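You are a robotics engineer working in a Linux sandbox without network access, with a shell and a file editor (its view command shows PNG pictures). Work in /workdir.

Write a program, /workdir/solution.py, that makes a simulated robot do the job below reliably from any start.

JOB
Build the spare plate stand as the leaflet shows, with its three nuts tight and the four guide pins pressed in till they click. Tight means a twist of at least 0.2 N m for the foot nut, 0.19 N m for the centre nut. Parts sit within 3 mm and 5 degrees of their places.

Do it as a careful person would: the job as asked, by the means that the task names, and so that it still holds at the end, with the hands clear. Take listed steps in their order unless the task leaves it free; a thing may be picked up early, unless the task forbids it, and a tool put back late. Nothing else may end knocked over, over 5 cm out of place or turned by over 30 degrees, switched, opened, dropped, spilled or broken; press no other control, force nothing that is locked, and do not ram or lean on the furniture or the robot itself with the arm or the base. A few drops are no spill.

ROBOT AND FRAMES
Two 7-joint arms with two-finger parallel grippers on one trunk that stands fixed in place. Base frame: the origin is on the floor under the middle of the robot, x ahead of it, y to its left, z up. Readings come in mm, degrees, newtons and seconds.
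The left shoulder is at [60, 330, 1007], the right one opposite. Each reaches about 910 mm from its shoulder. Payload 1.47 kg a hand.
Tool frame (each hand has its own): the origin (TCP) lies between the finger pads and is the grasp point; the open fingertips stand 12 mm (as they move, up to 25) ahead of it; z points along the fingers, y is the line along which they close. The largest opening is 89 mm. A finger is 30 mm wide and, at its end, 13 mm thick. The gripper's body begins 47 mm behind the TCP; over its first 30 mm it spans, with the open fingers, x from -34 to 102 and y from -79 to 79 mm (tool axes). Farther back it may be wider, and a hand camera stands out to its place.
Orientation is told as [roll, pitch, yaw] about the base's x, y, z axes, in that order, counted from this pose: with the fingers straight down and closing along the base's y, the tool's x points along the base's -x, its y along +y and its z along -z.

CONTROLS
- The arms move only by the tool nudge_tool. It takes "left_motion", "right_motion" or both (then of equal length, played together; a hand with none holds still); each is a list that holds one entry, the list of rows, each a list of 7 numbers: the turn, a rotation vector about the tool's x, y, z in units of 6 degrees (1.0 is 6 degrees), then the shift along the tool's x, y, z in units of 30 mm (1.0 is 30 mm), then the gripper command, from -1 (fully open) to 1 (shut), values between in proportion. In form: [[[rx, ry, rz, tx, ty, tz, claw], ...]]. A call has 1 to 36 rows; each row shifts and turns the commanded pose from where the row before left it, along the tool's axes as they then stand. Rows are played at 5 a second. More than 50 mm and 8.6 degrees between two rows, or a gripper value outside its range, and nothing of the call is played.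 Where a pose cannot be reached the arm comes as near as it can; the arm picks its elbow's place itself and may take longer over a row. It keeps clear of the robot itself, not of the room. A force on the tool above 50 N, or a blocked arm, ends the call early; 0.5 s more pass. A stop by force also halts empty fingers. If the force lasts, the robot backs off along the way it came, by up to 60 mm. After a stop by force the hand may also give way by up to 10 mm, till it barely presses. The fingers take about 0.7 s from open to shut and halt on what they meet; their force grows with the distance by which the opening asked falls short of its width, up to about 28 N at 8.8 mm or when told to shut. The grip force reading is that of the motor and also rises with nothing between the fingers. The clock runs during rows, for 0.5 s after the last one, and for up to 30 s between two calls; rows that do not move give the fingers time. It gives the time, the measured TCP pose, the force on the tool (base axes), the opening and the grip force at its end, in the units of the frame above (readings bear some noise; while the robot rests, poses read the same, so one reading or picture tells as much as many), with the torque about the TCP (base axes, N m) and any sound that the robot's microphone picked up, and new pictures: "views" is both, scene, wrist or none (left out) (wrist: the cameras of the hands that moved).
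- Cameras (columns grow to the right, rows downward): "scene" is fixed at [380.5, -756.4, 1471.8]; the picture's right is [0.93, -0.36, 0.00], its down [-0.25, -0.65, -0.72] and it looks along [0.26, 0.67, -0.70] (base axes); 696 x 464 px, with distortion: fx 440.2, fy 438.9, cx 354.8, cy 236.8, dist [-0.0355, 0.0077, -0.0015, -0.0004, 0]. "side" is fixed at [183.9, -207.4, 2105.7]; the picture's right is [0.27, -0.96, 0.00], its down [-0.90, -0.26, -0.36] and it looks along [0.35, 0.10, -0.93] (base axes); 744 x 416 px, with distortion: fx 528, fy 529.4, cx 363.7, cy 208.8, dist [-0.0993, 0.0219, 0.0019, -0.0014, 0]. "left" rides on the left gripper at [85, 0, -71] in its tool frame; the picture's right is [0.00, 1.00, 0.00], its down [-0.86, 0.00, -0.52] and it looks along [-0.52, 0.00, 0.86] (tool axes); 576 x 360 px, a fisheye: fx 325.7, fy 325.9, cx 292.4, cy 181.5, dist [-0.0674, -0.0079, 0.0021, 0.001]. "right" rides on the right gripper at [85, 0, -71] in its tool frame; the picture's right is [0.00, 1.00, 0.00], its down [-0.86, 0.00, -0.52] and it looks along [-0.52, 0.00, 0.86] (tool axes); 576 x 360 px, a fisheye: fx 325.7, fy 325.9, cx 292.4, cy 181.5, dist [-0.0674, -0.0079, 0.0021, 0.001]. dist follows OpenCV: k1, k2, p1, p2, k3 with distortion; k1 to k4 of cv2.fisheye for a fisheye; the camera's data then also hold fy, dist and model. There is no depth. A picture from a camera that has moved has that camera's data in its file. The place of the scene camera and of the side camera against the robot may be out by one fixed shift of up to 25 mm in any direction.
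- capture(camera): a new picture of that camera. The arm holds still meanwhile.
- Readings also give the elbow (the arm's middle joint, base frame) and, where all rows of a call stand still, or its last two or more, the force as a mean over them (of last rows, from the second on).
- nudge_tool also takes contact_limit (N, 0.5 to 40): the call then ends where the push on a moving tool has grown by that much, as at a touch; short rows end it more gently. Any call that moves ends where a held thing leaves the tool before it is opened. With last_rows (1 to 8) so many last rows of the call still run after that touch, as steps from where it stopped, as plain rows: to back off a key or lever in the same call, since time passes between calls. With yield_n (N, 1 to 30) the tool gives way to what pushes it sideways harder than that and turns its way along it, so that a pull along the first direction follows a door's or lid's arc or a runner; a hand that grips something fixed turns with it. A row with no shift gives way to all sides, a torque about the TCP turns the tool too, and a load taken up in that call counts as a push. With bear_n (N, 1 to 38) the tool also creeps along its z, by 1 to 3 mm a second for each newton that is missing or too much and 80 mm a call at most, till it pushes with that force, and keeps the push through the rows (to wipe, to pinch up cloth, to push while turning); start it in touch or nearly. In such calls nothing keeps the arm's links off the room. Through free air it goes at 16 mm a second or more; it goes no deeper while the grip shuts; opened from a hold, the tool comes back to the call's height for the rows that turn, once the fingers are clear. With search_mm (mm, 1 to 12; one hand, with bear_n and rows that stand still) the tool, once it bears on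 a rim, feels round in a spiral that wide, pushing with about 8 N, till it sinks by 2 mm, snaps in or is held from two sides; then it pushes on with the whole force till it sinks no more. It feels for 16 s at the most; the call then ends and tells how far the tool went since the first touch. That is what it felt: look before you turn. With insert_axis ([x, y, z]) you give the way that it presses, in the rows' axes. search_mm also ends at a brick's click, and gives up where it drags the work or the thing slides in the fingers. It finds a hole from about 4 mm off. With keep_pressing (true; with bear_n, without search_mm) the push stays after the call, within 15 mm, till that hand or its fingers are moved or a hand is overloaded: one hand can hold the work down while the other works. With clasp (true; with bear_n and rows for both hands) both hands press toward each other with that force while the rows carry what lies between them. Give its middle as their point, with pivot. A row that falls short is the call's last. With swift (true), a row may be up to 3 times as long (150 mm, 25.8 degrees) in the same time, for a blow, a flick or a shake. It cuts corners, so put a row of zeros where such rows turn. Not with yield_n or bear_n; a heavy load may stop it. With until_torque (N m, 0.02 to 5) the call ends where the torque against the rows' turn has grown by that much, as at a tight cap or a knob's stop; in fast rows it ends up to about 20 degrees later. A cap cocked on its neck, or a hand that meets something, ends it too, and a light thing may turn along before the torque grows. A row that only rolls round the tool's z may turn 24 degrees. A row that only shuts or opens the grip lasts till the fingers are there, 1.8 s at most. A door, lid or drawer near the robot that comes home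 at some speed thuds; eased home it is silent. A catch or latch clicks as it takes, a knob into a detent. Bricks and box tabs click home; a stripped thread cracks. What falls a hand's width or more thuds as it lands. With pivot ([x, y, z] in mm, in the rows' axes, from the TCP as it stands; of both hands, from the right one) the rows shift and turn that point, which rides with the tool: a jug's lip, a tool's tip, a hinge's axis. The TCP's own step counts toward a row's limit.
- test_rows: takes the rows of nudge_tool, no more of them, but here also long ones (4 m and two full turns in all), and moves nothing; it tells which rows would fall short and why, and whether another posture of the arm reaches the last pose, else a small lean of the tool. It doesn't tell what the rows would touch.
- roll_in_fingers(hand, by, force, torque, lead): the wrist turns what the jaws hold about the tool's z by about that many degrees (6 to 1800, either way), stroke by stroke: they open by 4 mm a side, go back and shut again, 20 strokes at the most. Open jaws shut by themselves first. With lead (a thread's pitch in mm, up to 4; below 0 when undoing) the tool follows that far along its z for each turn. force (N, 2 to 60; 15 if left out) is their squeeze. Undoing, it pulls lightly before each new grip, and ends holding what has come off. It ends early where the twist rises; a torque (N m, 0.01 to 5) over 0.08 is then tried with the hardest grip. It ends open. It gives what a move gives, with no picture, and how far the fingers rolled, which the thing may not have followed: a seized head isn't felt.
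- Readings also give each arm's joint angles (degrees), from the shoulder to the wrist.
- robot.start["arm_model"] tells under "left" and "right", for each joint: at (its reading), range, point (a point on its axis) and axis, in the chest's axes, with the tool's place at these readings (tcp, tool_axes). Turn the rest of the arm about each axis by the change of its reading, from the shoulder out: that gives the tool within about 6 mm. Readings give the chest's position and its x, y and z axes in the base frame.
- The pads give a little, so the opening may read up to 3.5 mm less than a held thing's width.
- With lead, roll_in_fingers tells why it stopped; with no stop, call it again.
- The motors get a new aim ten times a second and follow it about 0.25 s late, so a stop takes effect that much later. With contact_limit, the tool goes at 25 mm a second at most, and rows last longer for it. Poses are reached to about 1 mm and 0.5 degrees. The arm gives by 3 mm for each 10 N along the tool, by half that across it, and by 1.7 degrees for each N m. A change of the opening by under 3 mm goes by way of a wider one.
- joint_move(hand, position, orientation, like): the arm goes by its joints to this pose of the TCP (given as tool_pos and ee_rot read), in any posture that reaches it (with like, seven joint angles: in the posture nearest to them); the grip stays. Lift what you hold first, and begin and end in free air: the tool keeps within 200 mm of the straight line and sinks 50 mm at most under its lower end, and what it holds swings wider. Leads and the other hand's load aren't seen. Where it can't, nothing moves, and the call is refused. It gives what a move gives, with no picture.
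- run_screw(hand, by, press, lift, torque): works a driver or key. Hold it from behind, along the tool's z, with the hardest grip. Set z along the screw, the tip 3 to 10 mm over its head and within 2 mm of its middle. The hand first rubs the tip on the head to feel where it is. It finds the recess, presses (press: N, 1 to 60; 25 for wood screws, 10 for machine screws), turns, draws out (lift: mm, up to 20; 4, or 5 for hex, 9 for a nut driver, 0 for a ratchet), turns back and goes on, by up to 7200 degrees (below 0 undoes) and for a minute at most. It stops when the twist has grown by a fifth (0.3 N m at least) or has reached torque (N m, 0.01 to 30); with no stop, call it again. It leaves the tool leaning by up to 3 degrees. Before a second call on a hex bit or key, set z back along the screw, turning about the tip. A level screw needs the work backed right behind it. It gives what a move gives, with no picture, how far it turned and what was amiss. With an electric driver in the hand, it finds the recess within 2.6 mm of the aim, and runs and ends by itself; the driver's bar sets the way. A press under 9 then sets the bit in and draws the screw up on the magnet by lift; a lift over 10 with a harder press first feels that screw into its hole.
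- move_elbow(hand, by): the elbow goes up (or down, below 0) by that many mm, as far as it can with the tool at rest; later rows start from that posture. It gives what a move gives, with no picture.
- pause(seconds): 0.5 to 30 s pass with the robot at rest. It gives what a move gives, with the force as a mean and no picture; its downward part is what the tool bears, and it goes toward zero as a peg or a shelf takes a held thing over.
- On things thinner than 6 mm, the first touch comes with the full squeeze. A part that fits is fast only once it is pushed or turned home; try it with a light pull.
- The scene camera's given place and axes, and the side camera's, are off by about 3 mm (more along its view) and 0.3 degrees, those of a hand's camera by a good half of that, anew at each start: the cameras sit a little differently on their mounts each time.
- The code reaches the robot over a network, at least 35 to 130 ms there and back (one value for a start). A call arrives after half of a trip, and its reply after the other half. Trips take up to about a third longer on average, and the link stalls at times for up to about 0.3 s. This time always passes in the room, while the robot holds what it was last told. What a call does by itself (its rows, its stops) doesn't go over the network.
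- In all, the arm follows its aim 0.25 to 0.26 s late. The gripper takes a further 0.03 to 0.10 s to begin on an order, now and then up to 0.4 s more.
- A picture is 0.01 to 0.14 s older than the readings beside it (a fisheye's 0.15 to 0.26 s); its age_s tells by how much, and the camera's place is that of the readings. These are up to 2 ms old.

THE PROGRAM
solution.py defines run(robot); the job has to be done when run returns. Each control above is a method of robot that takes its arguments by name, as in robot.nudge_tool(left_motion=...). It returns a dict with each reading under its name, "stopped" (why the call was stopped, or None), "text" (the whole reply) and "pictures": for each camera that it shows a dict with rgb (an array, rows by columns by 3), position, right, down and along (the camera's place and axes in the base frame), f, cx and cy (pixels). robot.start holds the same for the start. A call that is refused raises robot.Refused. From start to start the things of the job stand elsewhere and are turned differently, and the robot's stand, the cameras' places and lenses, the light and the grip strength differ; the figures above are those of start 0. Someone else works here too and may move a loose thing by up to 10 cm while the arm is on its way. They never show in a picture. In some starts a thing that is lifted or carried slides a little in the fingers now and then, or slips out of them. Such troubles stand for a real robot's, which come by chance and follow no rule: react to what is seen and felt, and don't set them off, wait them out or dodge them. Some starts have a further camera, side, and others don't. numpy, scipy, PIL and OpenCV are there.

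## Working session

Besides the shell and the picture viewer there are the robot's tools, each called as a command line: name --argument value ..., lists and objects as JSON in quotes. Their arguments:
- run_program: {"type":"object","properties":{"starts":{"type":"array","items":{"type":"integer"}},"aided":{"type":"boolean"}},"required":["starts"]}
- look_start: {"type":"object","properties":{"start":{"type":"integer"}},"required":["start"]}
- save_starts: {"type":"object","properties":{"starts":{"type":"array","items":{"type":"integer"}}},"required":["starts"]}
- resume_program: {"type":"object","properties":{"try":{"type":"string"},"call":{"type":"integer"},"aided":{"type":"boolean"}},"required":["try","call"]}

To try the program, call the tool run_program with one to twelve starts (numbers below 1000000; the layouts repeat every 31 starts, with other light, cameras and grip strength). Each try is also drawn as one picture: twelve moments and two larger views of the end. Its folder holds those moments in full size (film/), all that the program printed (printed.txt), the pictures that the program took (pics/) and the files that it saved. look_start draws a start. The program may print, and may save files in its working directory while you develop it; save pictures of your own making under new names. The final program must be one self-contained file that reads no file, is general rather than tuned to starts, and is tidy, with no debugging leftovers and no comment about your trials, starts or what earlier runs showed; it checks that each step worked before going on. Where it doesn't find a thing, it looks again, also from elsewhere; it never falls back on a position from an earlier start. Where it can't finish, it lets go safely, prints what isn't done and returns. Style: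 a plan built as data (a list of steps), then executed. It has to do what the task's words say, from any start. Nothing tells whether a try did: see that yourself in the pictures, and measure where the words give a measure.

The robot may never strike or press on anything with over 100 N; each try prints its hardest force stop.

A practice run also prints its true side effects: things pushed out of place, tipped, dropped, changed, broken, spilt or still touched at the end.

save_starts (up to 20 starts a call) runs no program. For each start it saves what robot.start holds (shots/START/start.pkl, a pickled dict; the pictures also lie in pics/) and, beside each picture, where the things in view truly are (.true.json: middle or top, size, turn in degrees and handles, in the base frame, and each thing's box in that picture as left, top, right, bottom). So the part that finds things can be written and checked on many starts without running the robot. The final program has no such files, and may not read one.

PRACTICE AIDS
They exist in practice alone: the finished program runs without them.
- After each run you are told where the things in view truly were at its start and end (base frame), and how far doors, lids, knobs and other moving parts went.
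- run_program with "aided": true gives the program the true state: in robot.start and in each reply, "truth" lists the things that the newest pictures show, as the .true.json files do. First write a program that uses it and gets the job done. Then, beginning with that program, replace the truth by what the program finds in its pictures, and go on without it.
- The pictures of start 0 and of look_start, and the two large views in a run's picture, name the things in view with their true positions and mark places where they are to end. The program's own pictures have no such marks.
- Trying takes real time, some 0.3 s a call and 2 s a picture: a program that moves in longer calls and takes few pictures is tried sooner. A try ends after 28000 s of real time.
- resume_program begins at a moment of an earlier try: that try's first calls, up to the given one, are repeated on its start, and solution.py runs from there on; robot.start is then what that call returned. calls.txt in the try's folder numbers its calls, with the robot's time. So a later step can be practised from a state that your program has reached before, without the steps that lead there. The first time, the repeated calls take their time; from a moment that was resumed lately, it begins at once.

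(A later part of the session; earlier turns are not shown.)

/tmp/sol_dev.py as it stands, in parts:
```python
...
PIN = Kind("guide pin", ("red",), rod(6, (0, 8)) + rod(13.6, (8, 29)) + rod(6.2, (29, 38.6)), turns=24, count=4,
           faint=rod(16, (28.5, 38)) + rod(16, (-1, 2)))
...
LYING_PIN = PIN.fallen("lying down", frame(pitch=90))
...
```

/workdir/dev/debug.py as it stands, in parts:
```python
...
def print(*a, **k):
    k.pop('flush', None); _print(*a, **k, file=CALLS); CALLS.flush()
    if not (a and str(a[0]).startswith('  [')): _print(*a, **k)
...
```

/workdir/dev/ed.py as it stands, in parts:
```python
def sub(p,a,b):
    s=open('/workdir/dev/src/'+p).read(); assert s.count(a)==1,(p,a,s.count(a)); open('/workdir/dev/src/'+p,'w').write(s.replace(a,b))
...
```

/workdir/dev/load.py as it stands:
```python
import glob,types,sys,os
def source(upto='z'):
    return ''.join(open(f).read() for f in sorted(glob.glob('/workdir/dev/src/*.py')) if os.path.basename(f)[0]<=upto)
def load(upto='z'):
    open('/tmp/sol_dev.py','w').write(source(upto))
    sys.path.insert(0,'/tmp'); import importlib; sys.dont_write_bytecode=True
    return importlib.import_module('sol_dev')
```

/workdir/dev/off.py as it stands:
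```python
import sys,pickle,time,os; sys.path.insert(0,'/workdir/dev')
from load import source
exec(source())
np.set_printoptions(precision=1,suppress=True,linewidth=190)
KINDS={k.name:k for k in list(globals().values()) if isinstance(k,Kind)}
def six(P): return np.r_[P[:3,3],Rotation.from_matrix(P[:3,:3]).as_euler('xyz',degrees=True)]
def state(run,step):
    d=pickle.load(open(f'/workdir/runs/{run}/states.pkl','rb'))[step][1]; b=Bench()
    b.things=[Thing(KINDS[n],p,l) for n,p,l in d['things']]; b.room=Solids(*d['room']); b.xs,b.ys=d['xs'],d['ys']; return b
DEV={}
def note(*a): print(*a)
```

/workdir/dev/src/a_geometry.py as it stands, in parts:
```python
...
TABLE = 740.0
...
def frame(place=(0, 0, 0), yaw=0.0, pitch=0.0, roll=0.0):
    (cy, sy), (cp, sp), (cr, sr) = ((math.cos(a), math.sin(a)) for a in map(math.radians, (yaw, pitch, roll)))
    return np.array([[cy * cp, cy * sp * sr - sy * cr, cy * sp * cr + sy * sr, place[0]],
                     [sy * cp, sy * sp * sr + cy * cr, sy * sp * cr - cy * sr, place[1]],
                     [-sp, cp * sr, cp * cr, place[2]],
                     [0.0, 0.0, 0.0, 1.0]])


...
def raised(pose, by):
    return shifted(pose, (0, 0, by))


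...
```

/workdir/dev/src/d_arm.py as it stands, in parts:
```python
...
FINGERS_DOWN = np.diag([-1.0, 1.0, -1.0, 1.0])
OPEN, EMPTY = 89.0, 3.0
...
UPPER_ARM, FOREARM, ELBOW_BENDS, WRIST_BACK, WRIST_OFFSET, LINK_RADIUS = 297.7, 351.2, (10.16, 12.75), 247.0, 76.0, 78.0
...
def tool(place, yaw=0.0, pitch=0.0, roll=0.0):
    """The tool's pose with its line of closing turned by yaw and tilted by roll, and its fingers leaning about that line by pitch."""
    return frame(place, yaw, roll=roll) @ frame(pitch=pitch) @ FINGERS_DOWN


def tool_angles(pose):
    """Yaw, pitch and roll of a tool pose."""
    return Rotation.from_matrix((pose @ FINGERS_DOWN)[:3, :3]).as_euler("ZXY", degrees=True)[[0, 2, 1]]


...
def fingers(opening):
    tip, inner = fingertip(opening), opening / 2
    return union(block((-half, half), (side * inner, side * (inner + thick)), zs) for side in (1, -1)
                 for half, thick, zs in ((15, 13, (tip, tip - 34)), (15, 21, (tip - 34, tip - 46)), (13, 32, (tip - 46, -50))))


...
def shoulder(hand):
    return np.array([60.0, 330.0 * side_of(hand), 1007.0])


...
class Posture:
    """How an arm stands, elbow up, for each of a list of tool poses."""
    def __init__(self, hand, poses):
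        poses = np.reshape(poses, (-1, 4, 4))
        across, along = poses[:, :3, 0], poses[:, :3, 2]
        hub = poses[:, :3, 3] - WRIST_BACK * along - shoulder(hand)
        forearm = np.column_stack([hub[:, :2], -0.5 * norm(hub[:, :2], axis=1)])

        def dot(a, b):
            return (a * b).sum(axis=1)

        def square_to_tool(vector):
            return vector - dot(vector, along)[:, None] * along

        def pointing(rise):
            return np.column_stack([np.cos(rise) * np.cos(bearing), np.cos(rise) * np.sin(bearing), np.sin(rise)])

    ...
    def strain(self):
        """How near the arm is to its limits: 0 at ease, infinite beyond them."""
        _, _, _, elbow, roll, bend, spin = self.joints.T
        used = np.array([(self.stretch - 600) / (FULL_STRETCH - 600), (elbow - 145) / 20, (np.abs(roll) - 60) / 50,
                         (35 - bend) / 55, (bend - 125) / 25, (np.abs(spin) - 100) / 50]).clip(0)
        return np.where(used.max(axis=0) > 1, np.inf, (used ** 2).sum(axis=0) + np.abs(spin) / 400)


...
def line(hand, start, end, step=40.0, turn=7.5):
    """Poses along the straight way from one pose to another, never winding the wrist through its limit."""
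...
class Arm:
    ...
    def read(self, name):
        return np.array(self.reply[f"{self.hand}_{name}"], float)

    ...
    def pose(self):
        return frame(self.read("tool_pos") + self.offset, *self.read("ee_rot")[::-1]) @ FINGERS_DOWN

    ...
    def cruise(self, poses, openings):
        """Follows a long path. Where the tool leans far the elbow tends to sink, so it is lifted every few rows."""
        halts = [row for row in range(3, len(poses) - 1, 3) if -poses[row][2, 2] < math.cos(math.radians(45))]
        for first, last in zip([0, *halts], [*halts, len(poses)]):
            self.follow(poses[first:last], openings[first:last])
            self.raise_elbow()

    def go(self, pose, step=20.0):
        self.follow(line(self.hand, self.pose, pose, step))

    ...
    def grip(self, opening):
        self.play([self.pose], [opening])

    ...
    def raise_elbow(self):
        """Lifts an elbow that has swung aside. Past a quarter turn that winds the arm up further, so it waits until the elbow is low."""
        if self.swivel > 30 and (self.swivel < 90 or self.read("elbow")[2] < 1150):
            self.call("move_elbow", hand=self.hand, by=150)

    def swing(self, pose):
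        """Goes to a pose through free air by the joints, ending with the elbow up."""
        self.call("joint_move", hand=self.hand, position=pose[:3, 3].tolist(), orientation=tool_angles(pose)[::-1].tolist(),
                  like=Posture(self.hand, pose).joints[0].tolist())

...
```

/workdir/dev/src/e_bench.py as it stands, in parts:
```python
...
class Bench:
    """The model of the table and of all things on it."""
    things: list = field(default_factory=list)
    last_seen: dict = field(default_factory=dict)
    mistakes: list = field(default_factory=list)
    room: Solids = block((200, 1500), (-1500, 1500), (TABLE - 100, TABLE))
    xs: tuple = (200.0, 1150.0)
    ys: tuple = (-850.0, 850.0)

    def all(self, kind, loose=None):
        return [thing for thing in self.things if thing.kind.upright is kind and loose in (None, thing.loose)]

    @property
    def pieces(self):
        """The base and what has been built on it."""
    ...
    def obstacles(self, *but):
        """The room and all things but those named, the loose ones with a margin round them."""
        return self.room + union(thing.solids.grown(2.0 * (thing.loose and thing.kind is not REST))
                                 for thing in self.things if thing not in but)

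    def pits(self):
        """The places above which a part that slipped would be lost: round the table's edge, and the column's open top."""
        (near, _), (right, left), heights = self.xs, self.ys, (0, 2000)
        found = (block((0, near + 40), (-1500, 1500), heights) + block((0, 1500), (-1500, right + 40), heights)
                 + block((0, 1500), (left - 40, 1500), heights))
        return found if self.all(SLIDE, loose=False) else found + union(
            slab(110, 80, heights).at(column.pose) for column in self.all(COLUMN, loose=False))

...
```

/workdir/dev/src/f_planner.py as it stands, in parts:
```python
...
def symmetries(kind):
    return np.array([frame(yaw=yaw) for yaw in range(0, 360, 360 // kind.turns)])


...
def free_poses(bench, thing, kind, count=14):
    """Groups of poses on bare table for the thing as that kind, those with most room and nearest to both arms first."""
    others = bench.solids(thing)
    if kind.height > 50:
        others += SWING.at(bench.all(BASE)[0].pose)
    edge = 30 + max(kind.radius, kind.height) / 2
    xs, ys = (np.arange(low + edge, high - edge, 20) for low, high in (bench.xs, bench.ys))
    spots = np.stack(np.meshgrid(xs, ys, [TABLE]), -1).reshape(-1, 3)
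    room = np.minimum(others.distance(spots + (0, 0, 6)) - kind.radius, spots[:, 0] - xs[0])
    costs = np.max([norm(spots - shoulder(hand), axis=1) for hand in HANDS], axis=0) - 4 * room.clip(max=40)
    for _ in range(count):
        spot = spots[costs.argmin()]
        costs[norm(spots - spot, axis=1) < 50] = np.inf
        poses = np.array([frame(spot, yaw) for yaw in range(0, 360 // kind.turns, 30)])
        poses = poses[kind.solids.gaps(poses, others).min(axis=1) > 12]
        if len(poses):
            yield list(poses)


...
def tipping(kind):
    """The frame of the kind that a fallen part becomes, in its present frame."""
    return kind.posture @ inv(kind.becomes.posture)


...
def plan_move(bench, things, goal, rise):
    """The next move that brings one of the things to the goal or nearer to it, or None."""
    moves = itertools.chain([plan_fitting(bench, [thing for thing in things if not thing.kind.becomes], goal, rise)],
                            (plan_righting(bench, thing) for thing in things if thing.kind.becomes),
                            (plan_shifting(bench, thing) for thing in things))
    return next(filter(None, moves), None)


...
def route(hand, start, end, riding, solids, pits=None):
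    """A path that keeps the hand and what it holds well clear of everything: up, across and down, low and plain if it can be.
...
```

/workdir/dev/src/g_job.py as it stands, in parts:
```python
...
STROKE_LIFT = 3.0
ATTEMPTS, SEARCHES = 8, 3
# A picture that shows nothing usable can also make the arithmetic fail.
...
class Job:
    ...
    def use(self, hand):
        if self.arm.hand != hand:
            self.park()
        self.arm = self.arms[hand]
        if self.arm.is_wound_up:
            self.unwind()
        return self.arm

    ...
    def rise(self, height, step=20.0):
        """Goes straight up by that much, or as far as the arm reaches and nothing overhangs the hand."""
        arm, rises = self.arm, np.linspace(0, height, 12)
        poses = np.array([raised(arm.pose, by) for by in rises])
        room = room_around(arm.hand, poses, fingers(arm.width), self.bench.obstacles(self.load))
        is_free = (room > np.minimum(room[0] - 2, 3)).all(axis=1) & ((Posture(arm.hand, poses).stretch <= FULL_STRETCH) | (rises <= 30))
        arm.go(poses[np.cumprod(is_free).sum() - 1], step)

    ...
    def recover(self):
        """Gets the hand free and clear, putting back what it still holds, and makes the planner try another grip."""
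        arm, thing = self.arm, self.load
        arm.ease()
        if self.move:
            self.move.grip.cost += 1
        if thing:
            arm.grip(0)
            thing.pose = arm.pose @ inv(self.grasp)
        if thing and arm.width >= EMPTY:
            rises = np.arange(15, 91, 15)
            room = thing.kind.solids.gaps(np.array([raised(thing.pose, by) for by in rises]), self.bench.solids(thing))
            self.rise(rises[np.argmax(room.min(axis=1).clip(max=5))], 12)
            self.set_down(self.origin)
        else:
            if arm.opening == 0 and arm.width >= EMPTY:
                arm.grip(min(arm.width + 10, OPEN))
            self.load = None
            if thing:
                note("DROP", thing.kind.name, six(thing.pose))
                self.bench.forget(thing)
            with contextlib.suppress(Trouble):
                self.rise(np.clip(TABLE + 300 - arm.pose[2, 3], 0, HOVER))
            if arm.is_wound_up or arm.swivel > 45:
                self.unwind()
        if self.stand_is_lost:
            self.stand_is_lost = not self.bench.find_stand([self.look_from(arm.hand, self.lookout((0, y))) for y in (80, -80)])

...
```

```bash
cd /workdir && cat > dev/x11.py <<'E'

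def EXPERIMENT(robot):
    job = Job(robot)
    job.arms['left'].swing(tool((450, 400, 1120), 180, 0)); job.use('right'); arm = job.arm
    for yaw, pitch, x, z in ((150, 65, 370, 1023), (150, 65, 370, 860), (180, 65, 370, 900), (150, 65, 450, 900), (120, 40, 370, 1000)):
        arm.swing(tool((450, -100, 1050), 180, 20))
        arm.cruise(*(lambda p: (p, [OPEN] * len(p)))(line('right', arm.pose, tool((x, 0, z), yaw, pitch))))
        for y in range(20, 321, 20):
            P = tool((x, y, z), yaw, pitch); Q = Posture('right', P)
            try: arm.go(P)
            except Trouble: pass
            text = [l for l in arm.reply['text'].split('\n') if 'out of reach' in l]
            if text:
                hub = P[:3, 3] - WRIST_BACK * P[:3, 2]
                print(yaw, pitch, x, y, z, 'hub', hub.round(), norm((hub - shoulder('left'))[:2]).round(), 'wrist', norm((Q.links[0] - shoulder('left'))[:, :2], axis=1).round(), 'stretch', Q.stretch.round(), text[0][60:220]); break
            arm.raise_elbow()
        else: print(yaw, pitch, x, z, 'free')
        arm.go(tool((x, 0, z), yaw, pitch), 40); arm.go(tool((x, 0, 1050), yaw, pitch), 40)
E
python dev/mk.py quiet exp=dev/x11.py; cat > dev/t6.py <<'E'
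exec(open('/workdir/dev/off.py').read())
import re,glob
rows=[]
for f in sorted(glob.glob('/workdir/runs/03[1-8]_*/trace.txt')):
    P={'l':[],'r':[]}; L={'l':[],'r':[]}
    for l in open(f):
        m=re.match(r'(\d+) [\d.]+ (\w+) ([lr])(\d*) .*?(\[[-\d., ]+\]) (\[[-\d., ]+\]) F',l)
        if m: P[m[3]].append(frame(eval(m[5]),*eval(m[6])[::-1])@FINGERS_DOWN); L[m[3]].append(l)
    for h,hand,other in (('l','left','right'),('r','right','left')):
        if not P[h]: continue
        p=np.array(P[h]); hub=p[:,:3,3]-WRIST_BACK*p[:,:3,2]; w=Posture(hand,p).links[:,0]
        d=np.minimum(norm((hub-shoulder(other))[:,:2],axis=1),norm((w-shoulder(other))[:,:2],axis=1)); i=d.argmin()
        own=norm((hub-shoulder(hand))[:,:2],axis=1).min()
        rows.append((d[i].round(),own.round(),f.split('/')[-2],L[h][i][:75],any('robot' in l or 'itself' in l for l in L[h])))
for r in sorted(rows)[:10]: print(r)
print(sorted(r[1] for r in rows)[:10])
E
OMP_NUM_THREADS=1 timeout 200 python dev/t6.py; grep -ho "row [0-9]*: [a-z' ]*" runs/03[1-8]_*/trace.txt | sed 's/row [0-9]*: //' | sort | uniq -c
```

```text
(np.float64(178.0), np.float64(306.0), '038_start110', '779 1744.6 nudge r3  [448.2, 257.8, 905.3] [-0.3, 65.1, 179.1] F[-0.5, 0.2,', False)
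(np.float64(200.0), np.float64(315.0), '033_start106', '988 2046.2 nudge r30  [453.5, 200.0, 816.9] [0.3, 65.5, 150.3] F[-0.8, -1.7', False)
(np.float64(225.0), np.float64(248.0), '038_start112', '817 1815.7 nudge r3  [478.6, 170.4, 1119.5] [0.7, 64.5, 150.6] F[0.3, 0.2, ', False)
(np.float64(238.0), np.float64(315.0), '037_start149', "445 994.7 pause r {'seconds': 0.5} [415.2, 234.4, 826.1] [0.1, 32.2, 173.1]", False)
(np.float64(239.0), np.float64(198.0), '038_start114', '713 1536.2 nudge r1  [474.3, 125.5, 767.1] [-0.4, 65.0, 149.9] F[-0.4, 0.4,', False)
(np.float64(241.0), np.float64(316.0), '033_start106', "719 1575.9 pause l {'seconds': 0.5} [429.7, -31.1, 911.3] [2.9, 80.6, -117.", False)
(np.float64(250.0), np.float64(268.0), '032_start92', "557 1252.9 nudge l3 {'contact_limit': 8} [361.5, -351.6, 817.6] [0.1, 17.9,", False)
(np.float64(251.0), np.float64(312.0), '037_start142', "727 1513.6 pause l {'seconds': 0.5} [454.1, -82.8, 817.5] [-0.2, 66.0, -134", False)
(np.float64(259.0), np.float64(288.0), '032_start69', "780 1649.8 pause r {'seconds': 0.5} [502.4, 146.7, 816.9] [-0.9, 64.5, 149.", False)
(np.float64(267.0), np.float64(329.0), '038_start136', '962 1979.5 nudge r3  [524.1, 206.9, 812.5] [-0.5, 61.8, 155.9] F[0.8, -0.5,', False)
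[np.float64(198.0), np.float64(215.0), np.float64(219.0), np.float64(233.0), np.float64(248.0), np.float64(258.0), np.float64(262.0), np.float64(265.0), np.float64(266.0), np.float64(268.0)]
     39 joint 
```

run_program --starts '[154]' --aided true

```text
start 154: the program ran to its end; ended at 111 s after 83 calls; force stops 0; side effects: none; picture: runs/041_start154/film.png
truly, at the start (base frame, mm): stand column middle [591.0, 362.0, 808.0], turned 108.0 degrees; stand slide middle [691.0, 54.0, 785.0], turned -79.0 degrees; nest carrier middle [399.0, -220.0, 760.0], turned -82.0 degrees; nest rail middle [446.0, 199.0, 748.0], turned 18.0 degrees; nest rail middle [389.0, 305.0, 748.0], turned -78.0 degrees; foot nut middle [604.0, 94.0, 748.0], turned -18.0 degrees; foot nut middle [699.0, 203.0, 748.0], turned -27.0 degrees; centre nut middle [331.0, 16.0, 746.0], turned -62.0 degrees; guide pin middle [365.0, -354.0, 759.0], turned -52.0 degrees; guide pin middle [487.0, -493.0, 759.0], turned 105.0 degrees; guide pin middle [501.0, -446.0, 759.0], turned -72.0 degrees; guide pin middle [536.0, -233.0, 759.0], turned 52.0 degrees; wooden rest middle [399.0, -220.0, 746.0], turned -82.0 degrees; stand base middle [430.0, 25.0, 757.0], turned -90.0 degrees; leaflet middle [672.0, -294.0, 873.0], turned -90.0 degrees; parts holder middle [430.0, -380.0, 748.0], turned -90.0 degrees
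truly, at the end (base frame, mm): stand column middle [591.0, 362.0, 808.0], turned 108.0 degrees; stand slide middle [691.0, 54.0, 785.0], turned -79.0 degrees; nest carrier middle [399.0, -220.0, 760.0], turned -82.0 degrees; nest rail middle [446.0, 199.0, 748.0], turned 18.0 degrees; nest rail middle [389.0, 305.0, 748.0], turned -78.0 degrees; foot nut middle [604.0, 94.0, 748.0], turned -18.0 degrees; foot nut middle [699.0, 203.0, 748.0], turned -27.0 degrees; centre nut middle [331.0, 16.0, 746.0], turned -62.0 degrees; guide pin middle [365.0, -354.0, 759.0], turned -52.0 degrees; guide pin middle [487.0, -493.0, 759.0], turned 105.0 degrees; guide pin middle [501.0, -446.0, 759.0], turned -72.0 degrees; guide pin middle [536.0, -233.0, 759.0], turned 52.0 degrees; stand base middle [430.0, 25.0, 757.0], turned -90.0 degrees; tin lid middle [330.0, 638.0, 757.0], turned -90.0 degrees; wooden rest middle [399.0, -220.0, 746.0], turned -82.0 degrees; steriliser tin middle [330.0, 852.0, 758.0], turned -90.0 degrees
150 65 370 140 1023 hub [ 176.  252. 1127.] 140.0 wrist [173. 215. 261.] stretch [549.] ow 2 (row 2: the arm would meet the other arm; short by 10.0 mm and 0.0 degrees)
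150 65 370 100 860 hub [176. 212. 964.] 166.0 wrist [206. 236. 269.] stretch [500.] ow 1 (row 1: the arm would meet the other arm; short by 18.0 mm and 0.0 degrees)
180 65 370 180 900 hub [ 146.  180. 1004.] 173.0 wrist [233. 265. 300.] stretch [468.] ow 1 (row 1: the arm would meet the other arm; short by 15.0 mm and 0.0 degrees)
150 65 450 260 900 hub [ 256.  372. 1004.] 201.0 wrist [170. 174. 196.] stretch [656.] ow 1 (row 1: the arm is stretched; short by 8.0 mm and 0.0 degrees)
120 40 370 200 1000 hub [ 291.  337. 1189.] 231.0 wrist [197. 204. 227.] stretch [671.] ow 1 (row 1: the arm is stretched; short by 13.0 mm and 1.0 degrees)
END call 83 t 111 real 46 cpu 2
```

```bash
cd /workdir && python - <<'E'
exec(open('dev/ed.py').read())
sub('d_arm.py','''        forearm = np.column_stack([hub[:, :2], -0.5 * norm(hub[:, :2], axis=1)])
''','''        forearm = np.column_stack([hub[:, :2], -0.5 * norm(hub[:, :2], axis=1)])
        self.to_other_arm = norm((hub + shoulder(hand) * (0, 2, 0))[:, :2], axis=1)
''')
sub('d_arm.py','''(np.abs(spin) - 100) / 50]).clip(0)''','''(np.abs(spin) - 100) / 50, (255 - self.to_other_arm) / 50]).clip(0)''')
sub('e_bench.py','''    mistakes: list = field(default_factory=list)
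''','''    mistakes: list = field(default_factory=list)
    awkward_spots: list = field(default_factory=list)
''')
sub('f_planner.py','''    for _ in range(count):
        spot = spots[costs.argmin()]
''','''    for spot in bench.awkward_spots:
        costs += 200 * (norm((spots - spot)[:, :2], axis=1) < 50)
    for _ in range(count):
        spot = spots[costs.argmin()]
''')
sub('g_job.py','''            self.rise(rises[np.argmax(room.min(axis=1).clip(max=5))], 12)
''','''            self.bench.awkward_spots.append(self.move.goal[:3, 3])
            self.rise(rises[np.argmax(room.min(axis=1).clip(max=5))], 12)
''')
sub('g_job.py','''            self.bench.awkward_spots.append(self.move.goal[:3, 3])
''','''            if self.move.purpose != "fit":
                self.bench.awkward_spots.append(self.move.goal[:3, 3])
''')
sub('g_job.py','''makes the planner try another grip."""''','''makes the planner try another grip and spot."""''')
sub('g_job.py','ATTEMPTS, SEARCHES = 8, 3','ATTEMPTS, SEARCHES = 12, 3')
E
cat > dev/t7.py <<'E'
exec(open('/workdir/dev/off.py').read())
print(Posture('right',tool((370,140,1023),150,65)).to_other_arm, Posture('left',tool((370,-140,1023),-150,65)).to_other_arm)
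b=state('032_start92','end')
pins=b.all(PIN); t=min(pins,key=lambda t:norm(t.place[:2]-(480,-38))); t.loose=True; goal=t.pose.copy()
for place,yaw,awk in (((508,-186,740),129,0),((508,-186,740),129,1),((508,-186,740),-51,0),((514,-351,740),12,0),((514,-351,740),192,0)):
    t.kind,t.pose=LYING_PIN,frame(place,yaw); b.awkward_spots=[first] if awk else []
    for i in range(5):
        t0=time.time(); m=plan_move(b,[t],goal,28)
        if not m: print('none'); break
        if i==0: first=m.goal[:3,3].copy()
        s,e=raised(t.pose@m.held,25),raised(m.goal@m.held,45)
        Q=Posture(m.hand,np.array(route(m.hand,s,e,fingers(14),b.obstacles(t),b.pits())))
        print(yaw,m.purpose,m.hand,round(m.cost,1),tool_angles(t.pose@m.held),(m.goal@m.held)[:3,3],tool_angles(m.goal@m.held),'gap',Q.to_other_arm.min().round(),'%.0fs'%(time.time()-t0),flush=True)
        if m.purpose=='fit': break
        g=m.goal
        if m.purpose=='tip':
            g=max(g@symmetries(t.kind)@tipping(t.kind),key=lambda p:p[2,2]); t.kind,g[2,3]=t.kind.becomes,TABLE
        t.pose=g
E
(OMP_NUM_THREADS=1 timeout 200 python dev/t7.py > /tmp/t7.txt 2>&1 &) ; cat dev/p1.py | head -30; OMP_NUM_THREADS=1 timeout 150 python dev/p1.py 30 2>&1 | tail -22 | cut -c1-170; sleep 20; cat /tmp/t7.txt
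```

```text
UPTO='f'; exec(open('/workdir/dev/pt.py').read())
SE=[(COLUMN,(0,0,13),21),(FOOT_NUT,(78,0,19),15),(FOOT_NUT,(-78,0,19),15),(SLIDE,(0,0,94),55),(CARRIER,(0,0,162),23),(CENTRE_NUT,(0,0,172),13),(RAIL,(0,31.5,172),7),(RAIL,(0,-31.5,172),7)]+[(PIN,(x,y,164),8) for x,y in corners(62,50)]
for s in map(int,sys.argv[1:]):
    b=bench_of(s); B=b.all(BASE)[0].pose; t0=time.time(); out=''
    for k,o,e in SE:
        goal=B@frame(o); tag=f' {k.name[:3]}:'
        if k is FOOT_NUT and o[0]>0:
            def arc():
                return min((st.first-st.last if st else 0) for st in (plan_strokes(b,k,B@frame((x,0,19))) for x in (78,-78)))
            if arc()<50:
                m=plan_clearing(b,apply(B,[(78,0,19),(-78,0,19)]),lambda:arc()>=50); out+=f'({arc():.0f} '+(f'{m.thing.kind.name} {m.cost:.0f} {m.goal[:2,3]-B[:2,3]}' if m else 'NONE')+')'
                if m: m.thing.pose=m.goal
        for it in range(5 if k is CARRIER else 0):
            m=next(filter(None,(plan_fetching(b,t) for kk in (CENTRE_NUT,RAIL,PIN) for t in b.all(kk,True))),None)
            if not m: break
            t=m.thing; out+=f' FETCH {m.purpose} {t.kind.name}{t.place[:2]}>{m.goal[:2,3]} {m.hand[0]}{tool_angles(m.grip.pose)[1]:.0f}/{m.cost:.0f}'
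            t.pose=m.goal if m.purpose=='stage' else t.pose@frame(yaw=wrap(2*tool_angles(m.grip.pose)[0])/2)
        for it in range(4):
            m=plan_move(b,b.all(k,True),goal,e+20)
            if not m: t=b.all(k,True)[0]; out+=tag+'NONE'; break
            t=m.thing; pit=tool_angles(m.grip.pose)[1]
            if m.purpose!='fit' or abs(pit)>33 or m.cost>8: out+=f'{tag}{m.hand[0]}{pit:.0f}'+('x' if m.grip.width>75 else '')+f'/{m.cost:.0f}'
            if m.purpose=='fit': break
            out+='>'+m.purpose+' '+t.kind.name+str(m.goal[:2,3])+'>'
            t.pose=m.goal if m.purpose=='stage' else t.pose@frame(yaw=wrap(2*tool_angles(m.grip.pose)[0])/2)
        t.pose=goal; t.loose=False
        if 'nut' in k.name:
            st=plan_strokes(b,k,t.pose,t); out+='[NONE]' if not st else f"[{st.hand[0]}{tool_angles(st.grip.pose)[1]:.0f} {st.first-st.last:.0f}]"
    print(s,out,f'{time.time()-t0:.0f}s',flush=True)
30 [l-25 70][r-25 60][l0 120] 11s
[139.9] [139.9]
129 tip right 5.3 [-51. -25.   0.] [374.  166.  768.1] [-135.   65.    0.] gap 280.0 12s
129 fit left 0.5 [-135.    0.    0.] [486.9 -39.2 942.8] [164.9   0.    0. ] gap 516.0 1s
129 tip right 6.4 [-51. -25.   0.] [551.3  38.9 768.1] [-90.  65.   0.] gap 570.0 4s
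129 fit left 0.3 [150.   0.   0.] [486.9 -39.2 942.8] [164.9   0.    0. ] gap 516.0 1s
-51 tip right 13.0 [-51.  46.   0.] [ 414.  -142.8  776.7] [165. -44.   0.] gap 655.0 4s
-51 fit left 0.3 [120.   0.   0.] [486.9 -39.2 942.8] [164.9   0.    0. ] gap 384.0 0s
12 stage right 2.3 [-168.    0.    0.] [ 381.8 -146.2  767.3] [180.   0.   0.] gap 575.0 3s
12 tip left 5.1 [180. -25.   0.] [ 374.  -119.4  768.1] [135.  65.   0.] gap 304.0 3s
12 fit left 0.3 [120.   0.   0.] [486.9 -39.2 942.8] [164.9   0.    0. ] gap 384.0 0s
```

```bash
cd /workdir && python dev/mk.py final && cp solution.py dev/final_v2.py && grep -n "note(\|DEV" solution.py | head; python -c "
import runpy
g = runpy.run_path('solution.py')
print('ok', 'run' in g)
"; wc -l solution.py; diff dev/final_v1.py solution.py
```

```text
ok True
2024 solution.py
625a626
>         self.to_other_arm = norm((hub + shoulder(hand) * (0, 2, 0))[:, :2], axis=1)
662c663
<                          (35 - bend) / 55, (bend - 125) / 25, (np.abs(spin) - 100) / 50]).clip(0)
---
>                          (35 - bend) / 55, (bend - 125) / 25, (np.abs(spin) - 100) / 50, (255 - self.to_other_arm) / 50]).clip(0)
826a828
>     awkward_spots: list = field(default_factory=list)
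1197a1200,1201
>     for spot in bench.awkward_spots:
>         costs += 200 * (norm((spots - spot)[:, :2], axis=1) < 50)
1462c1466
< ATTEMPTS, SEARCHES = 8, 3
---
> ATTEMPTS, SEARCHES = 12, 3
1817c1821
<         """Gets the hand free and clear, putting back what it still holds, and makes the planner try another grip."""
---
>         """Gets the hand free and clear, putting back what it still holds, and makes the planner try another grip and spot."""
1827a1832,1833
>             if self.move.purpose != "fit":
>                 self.bench.awkward_spots.append(self.move.goal[:3, 3])
```

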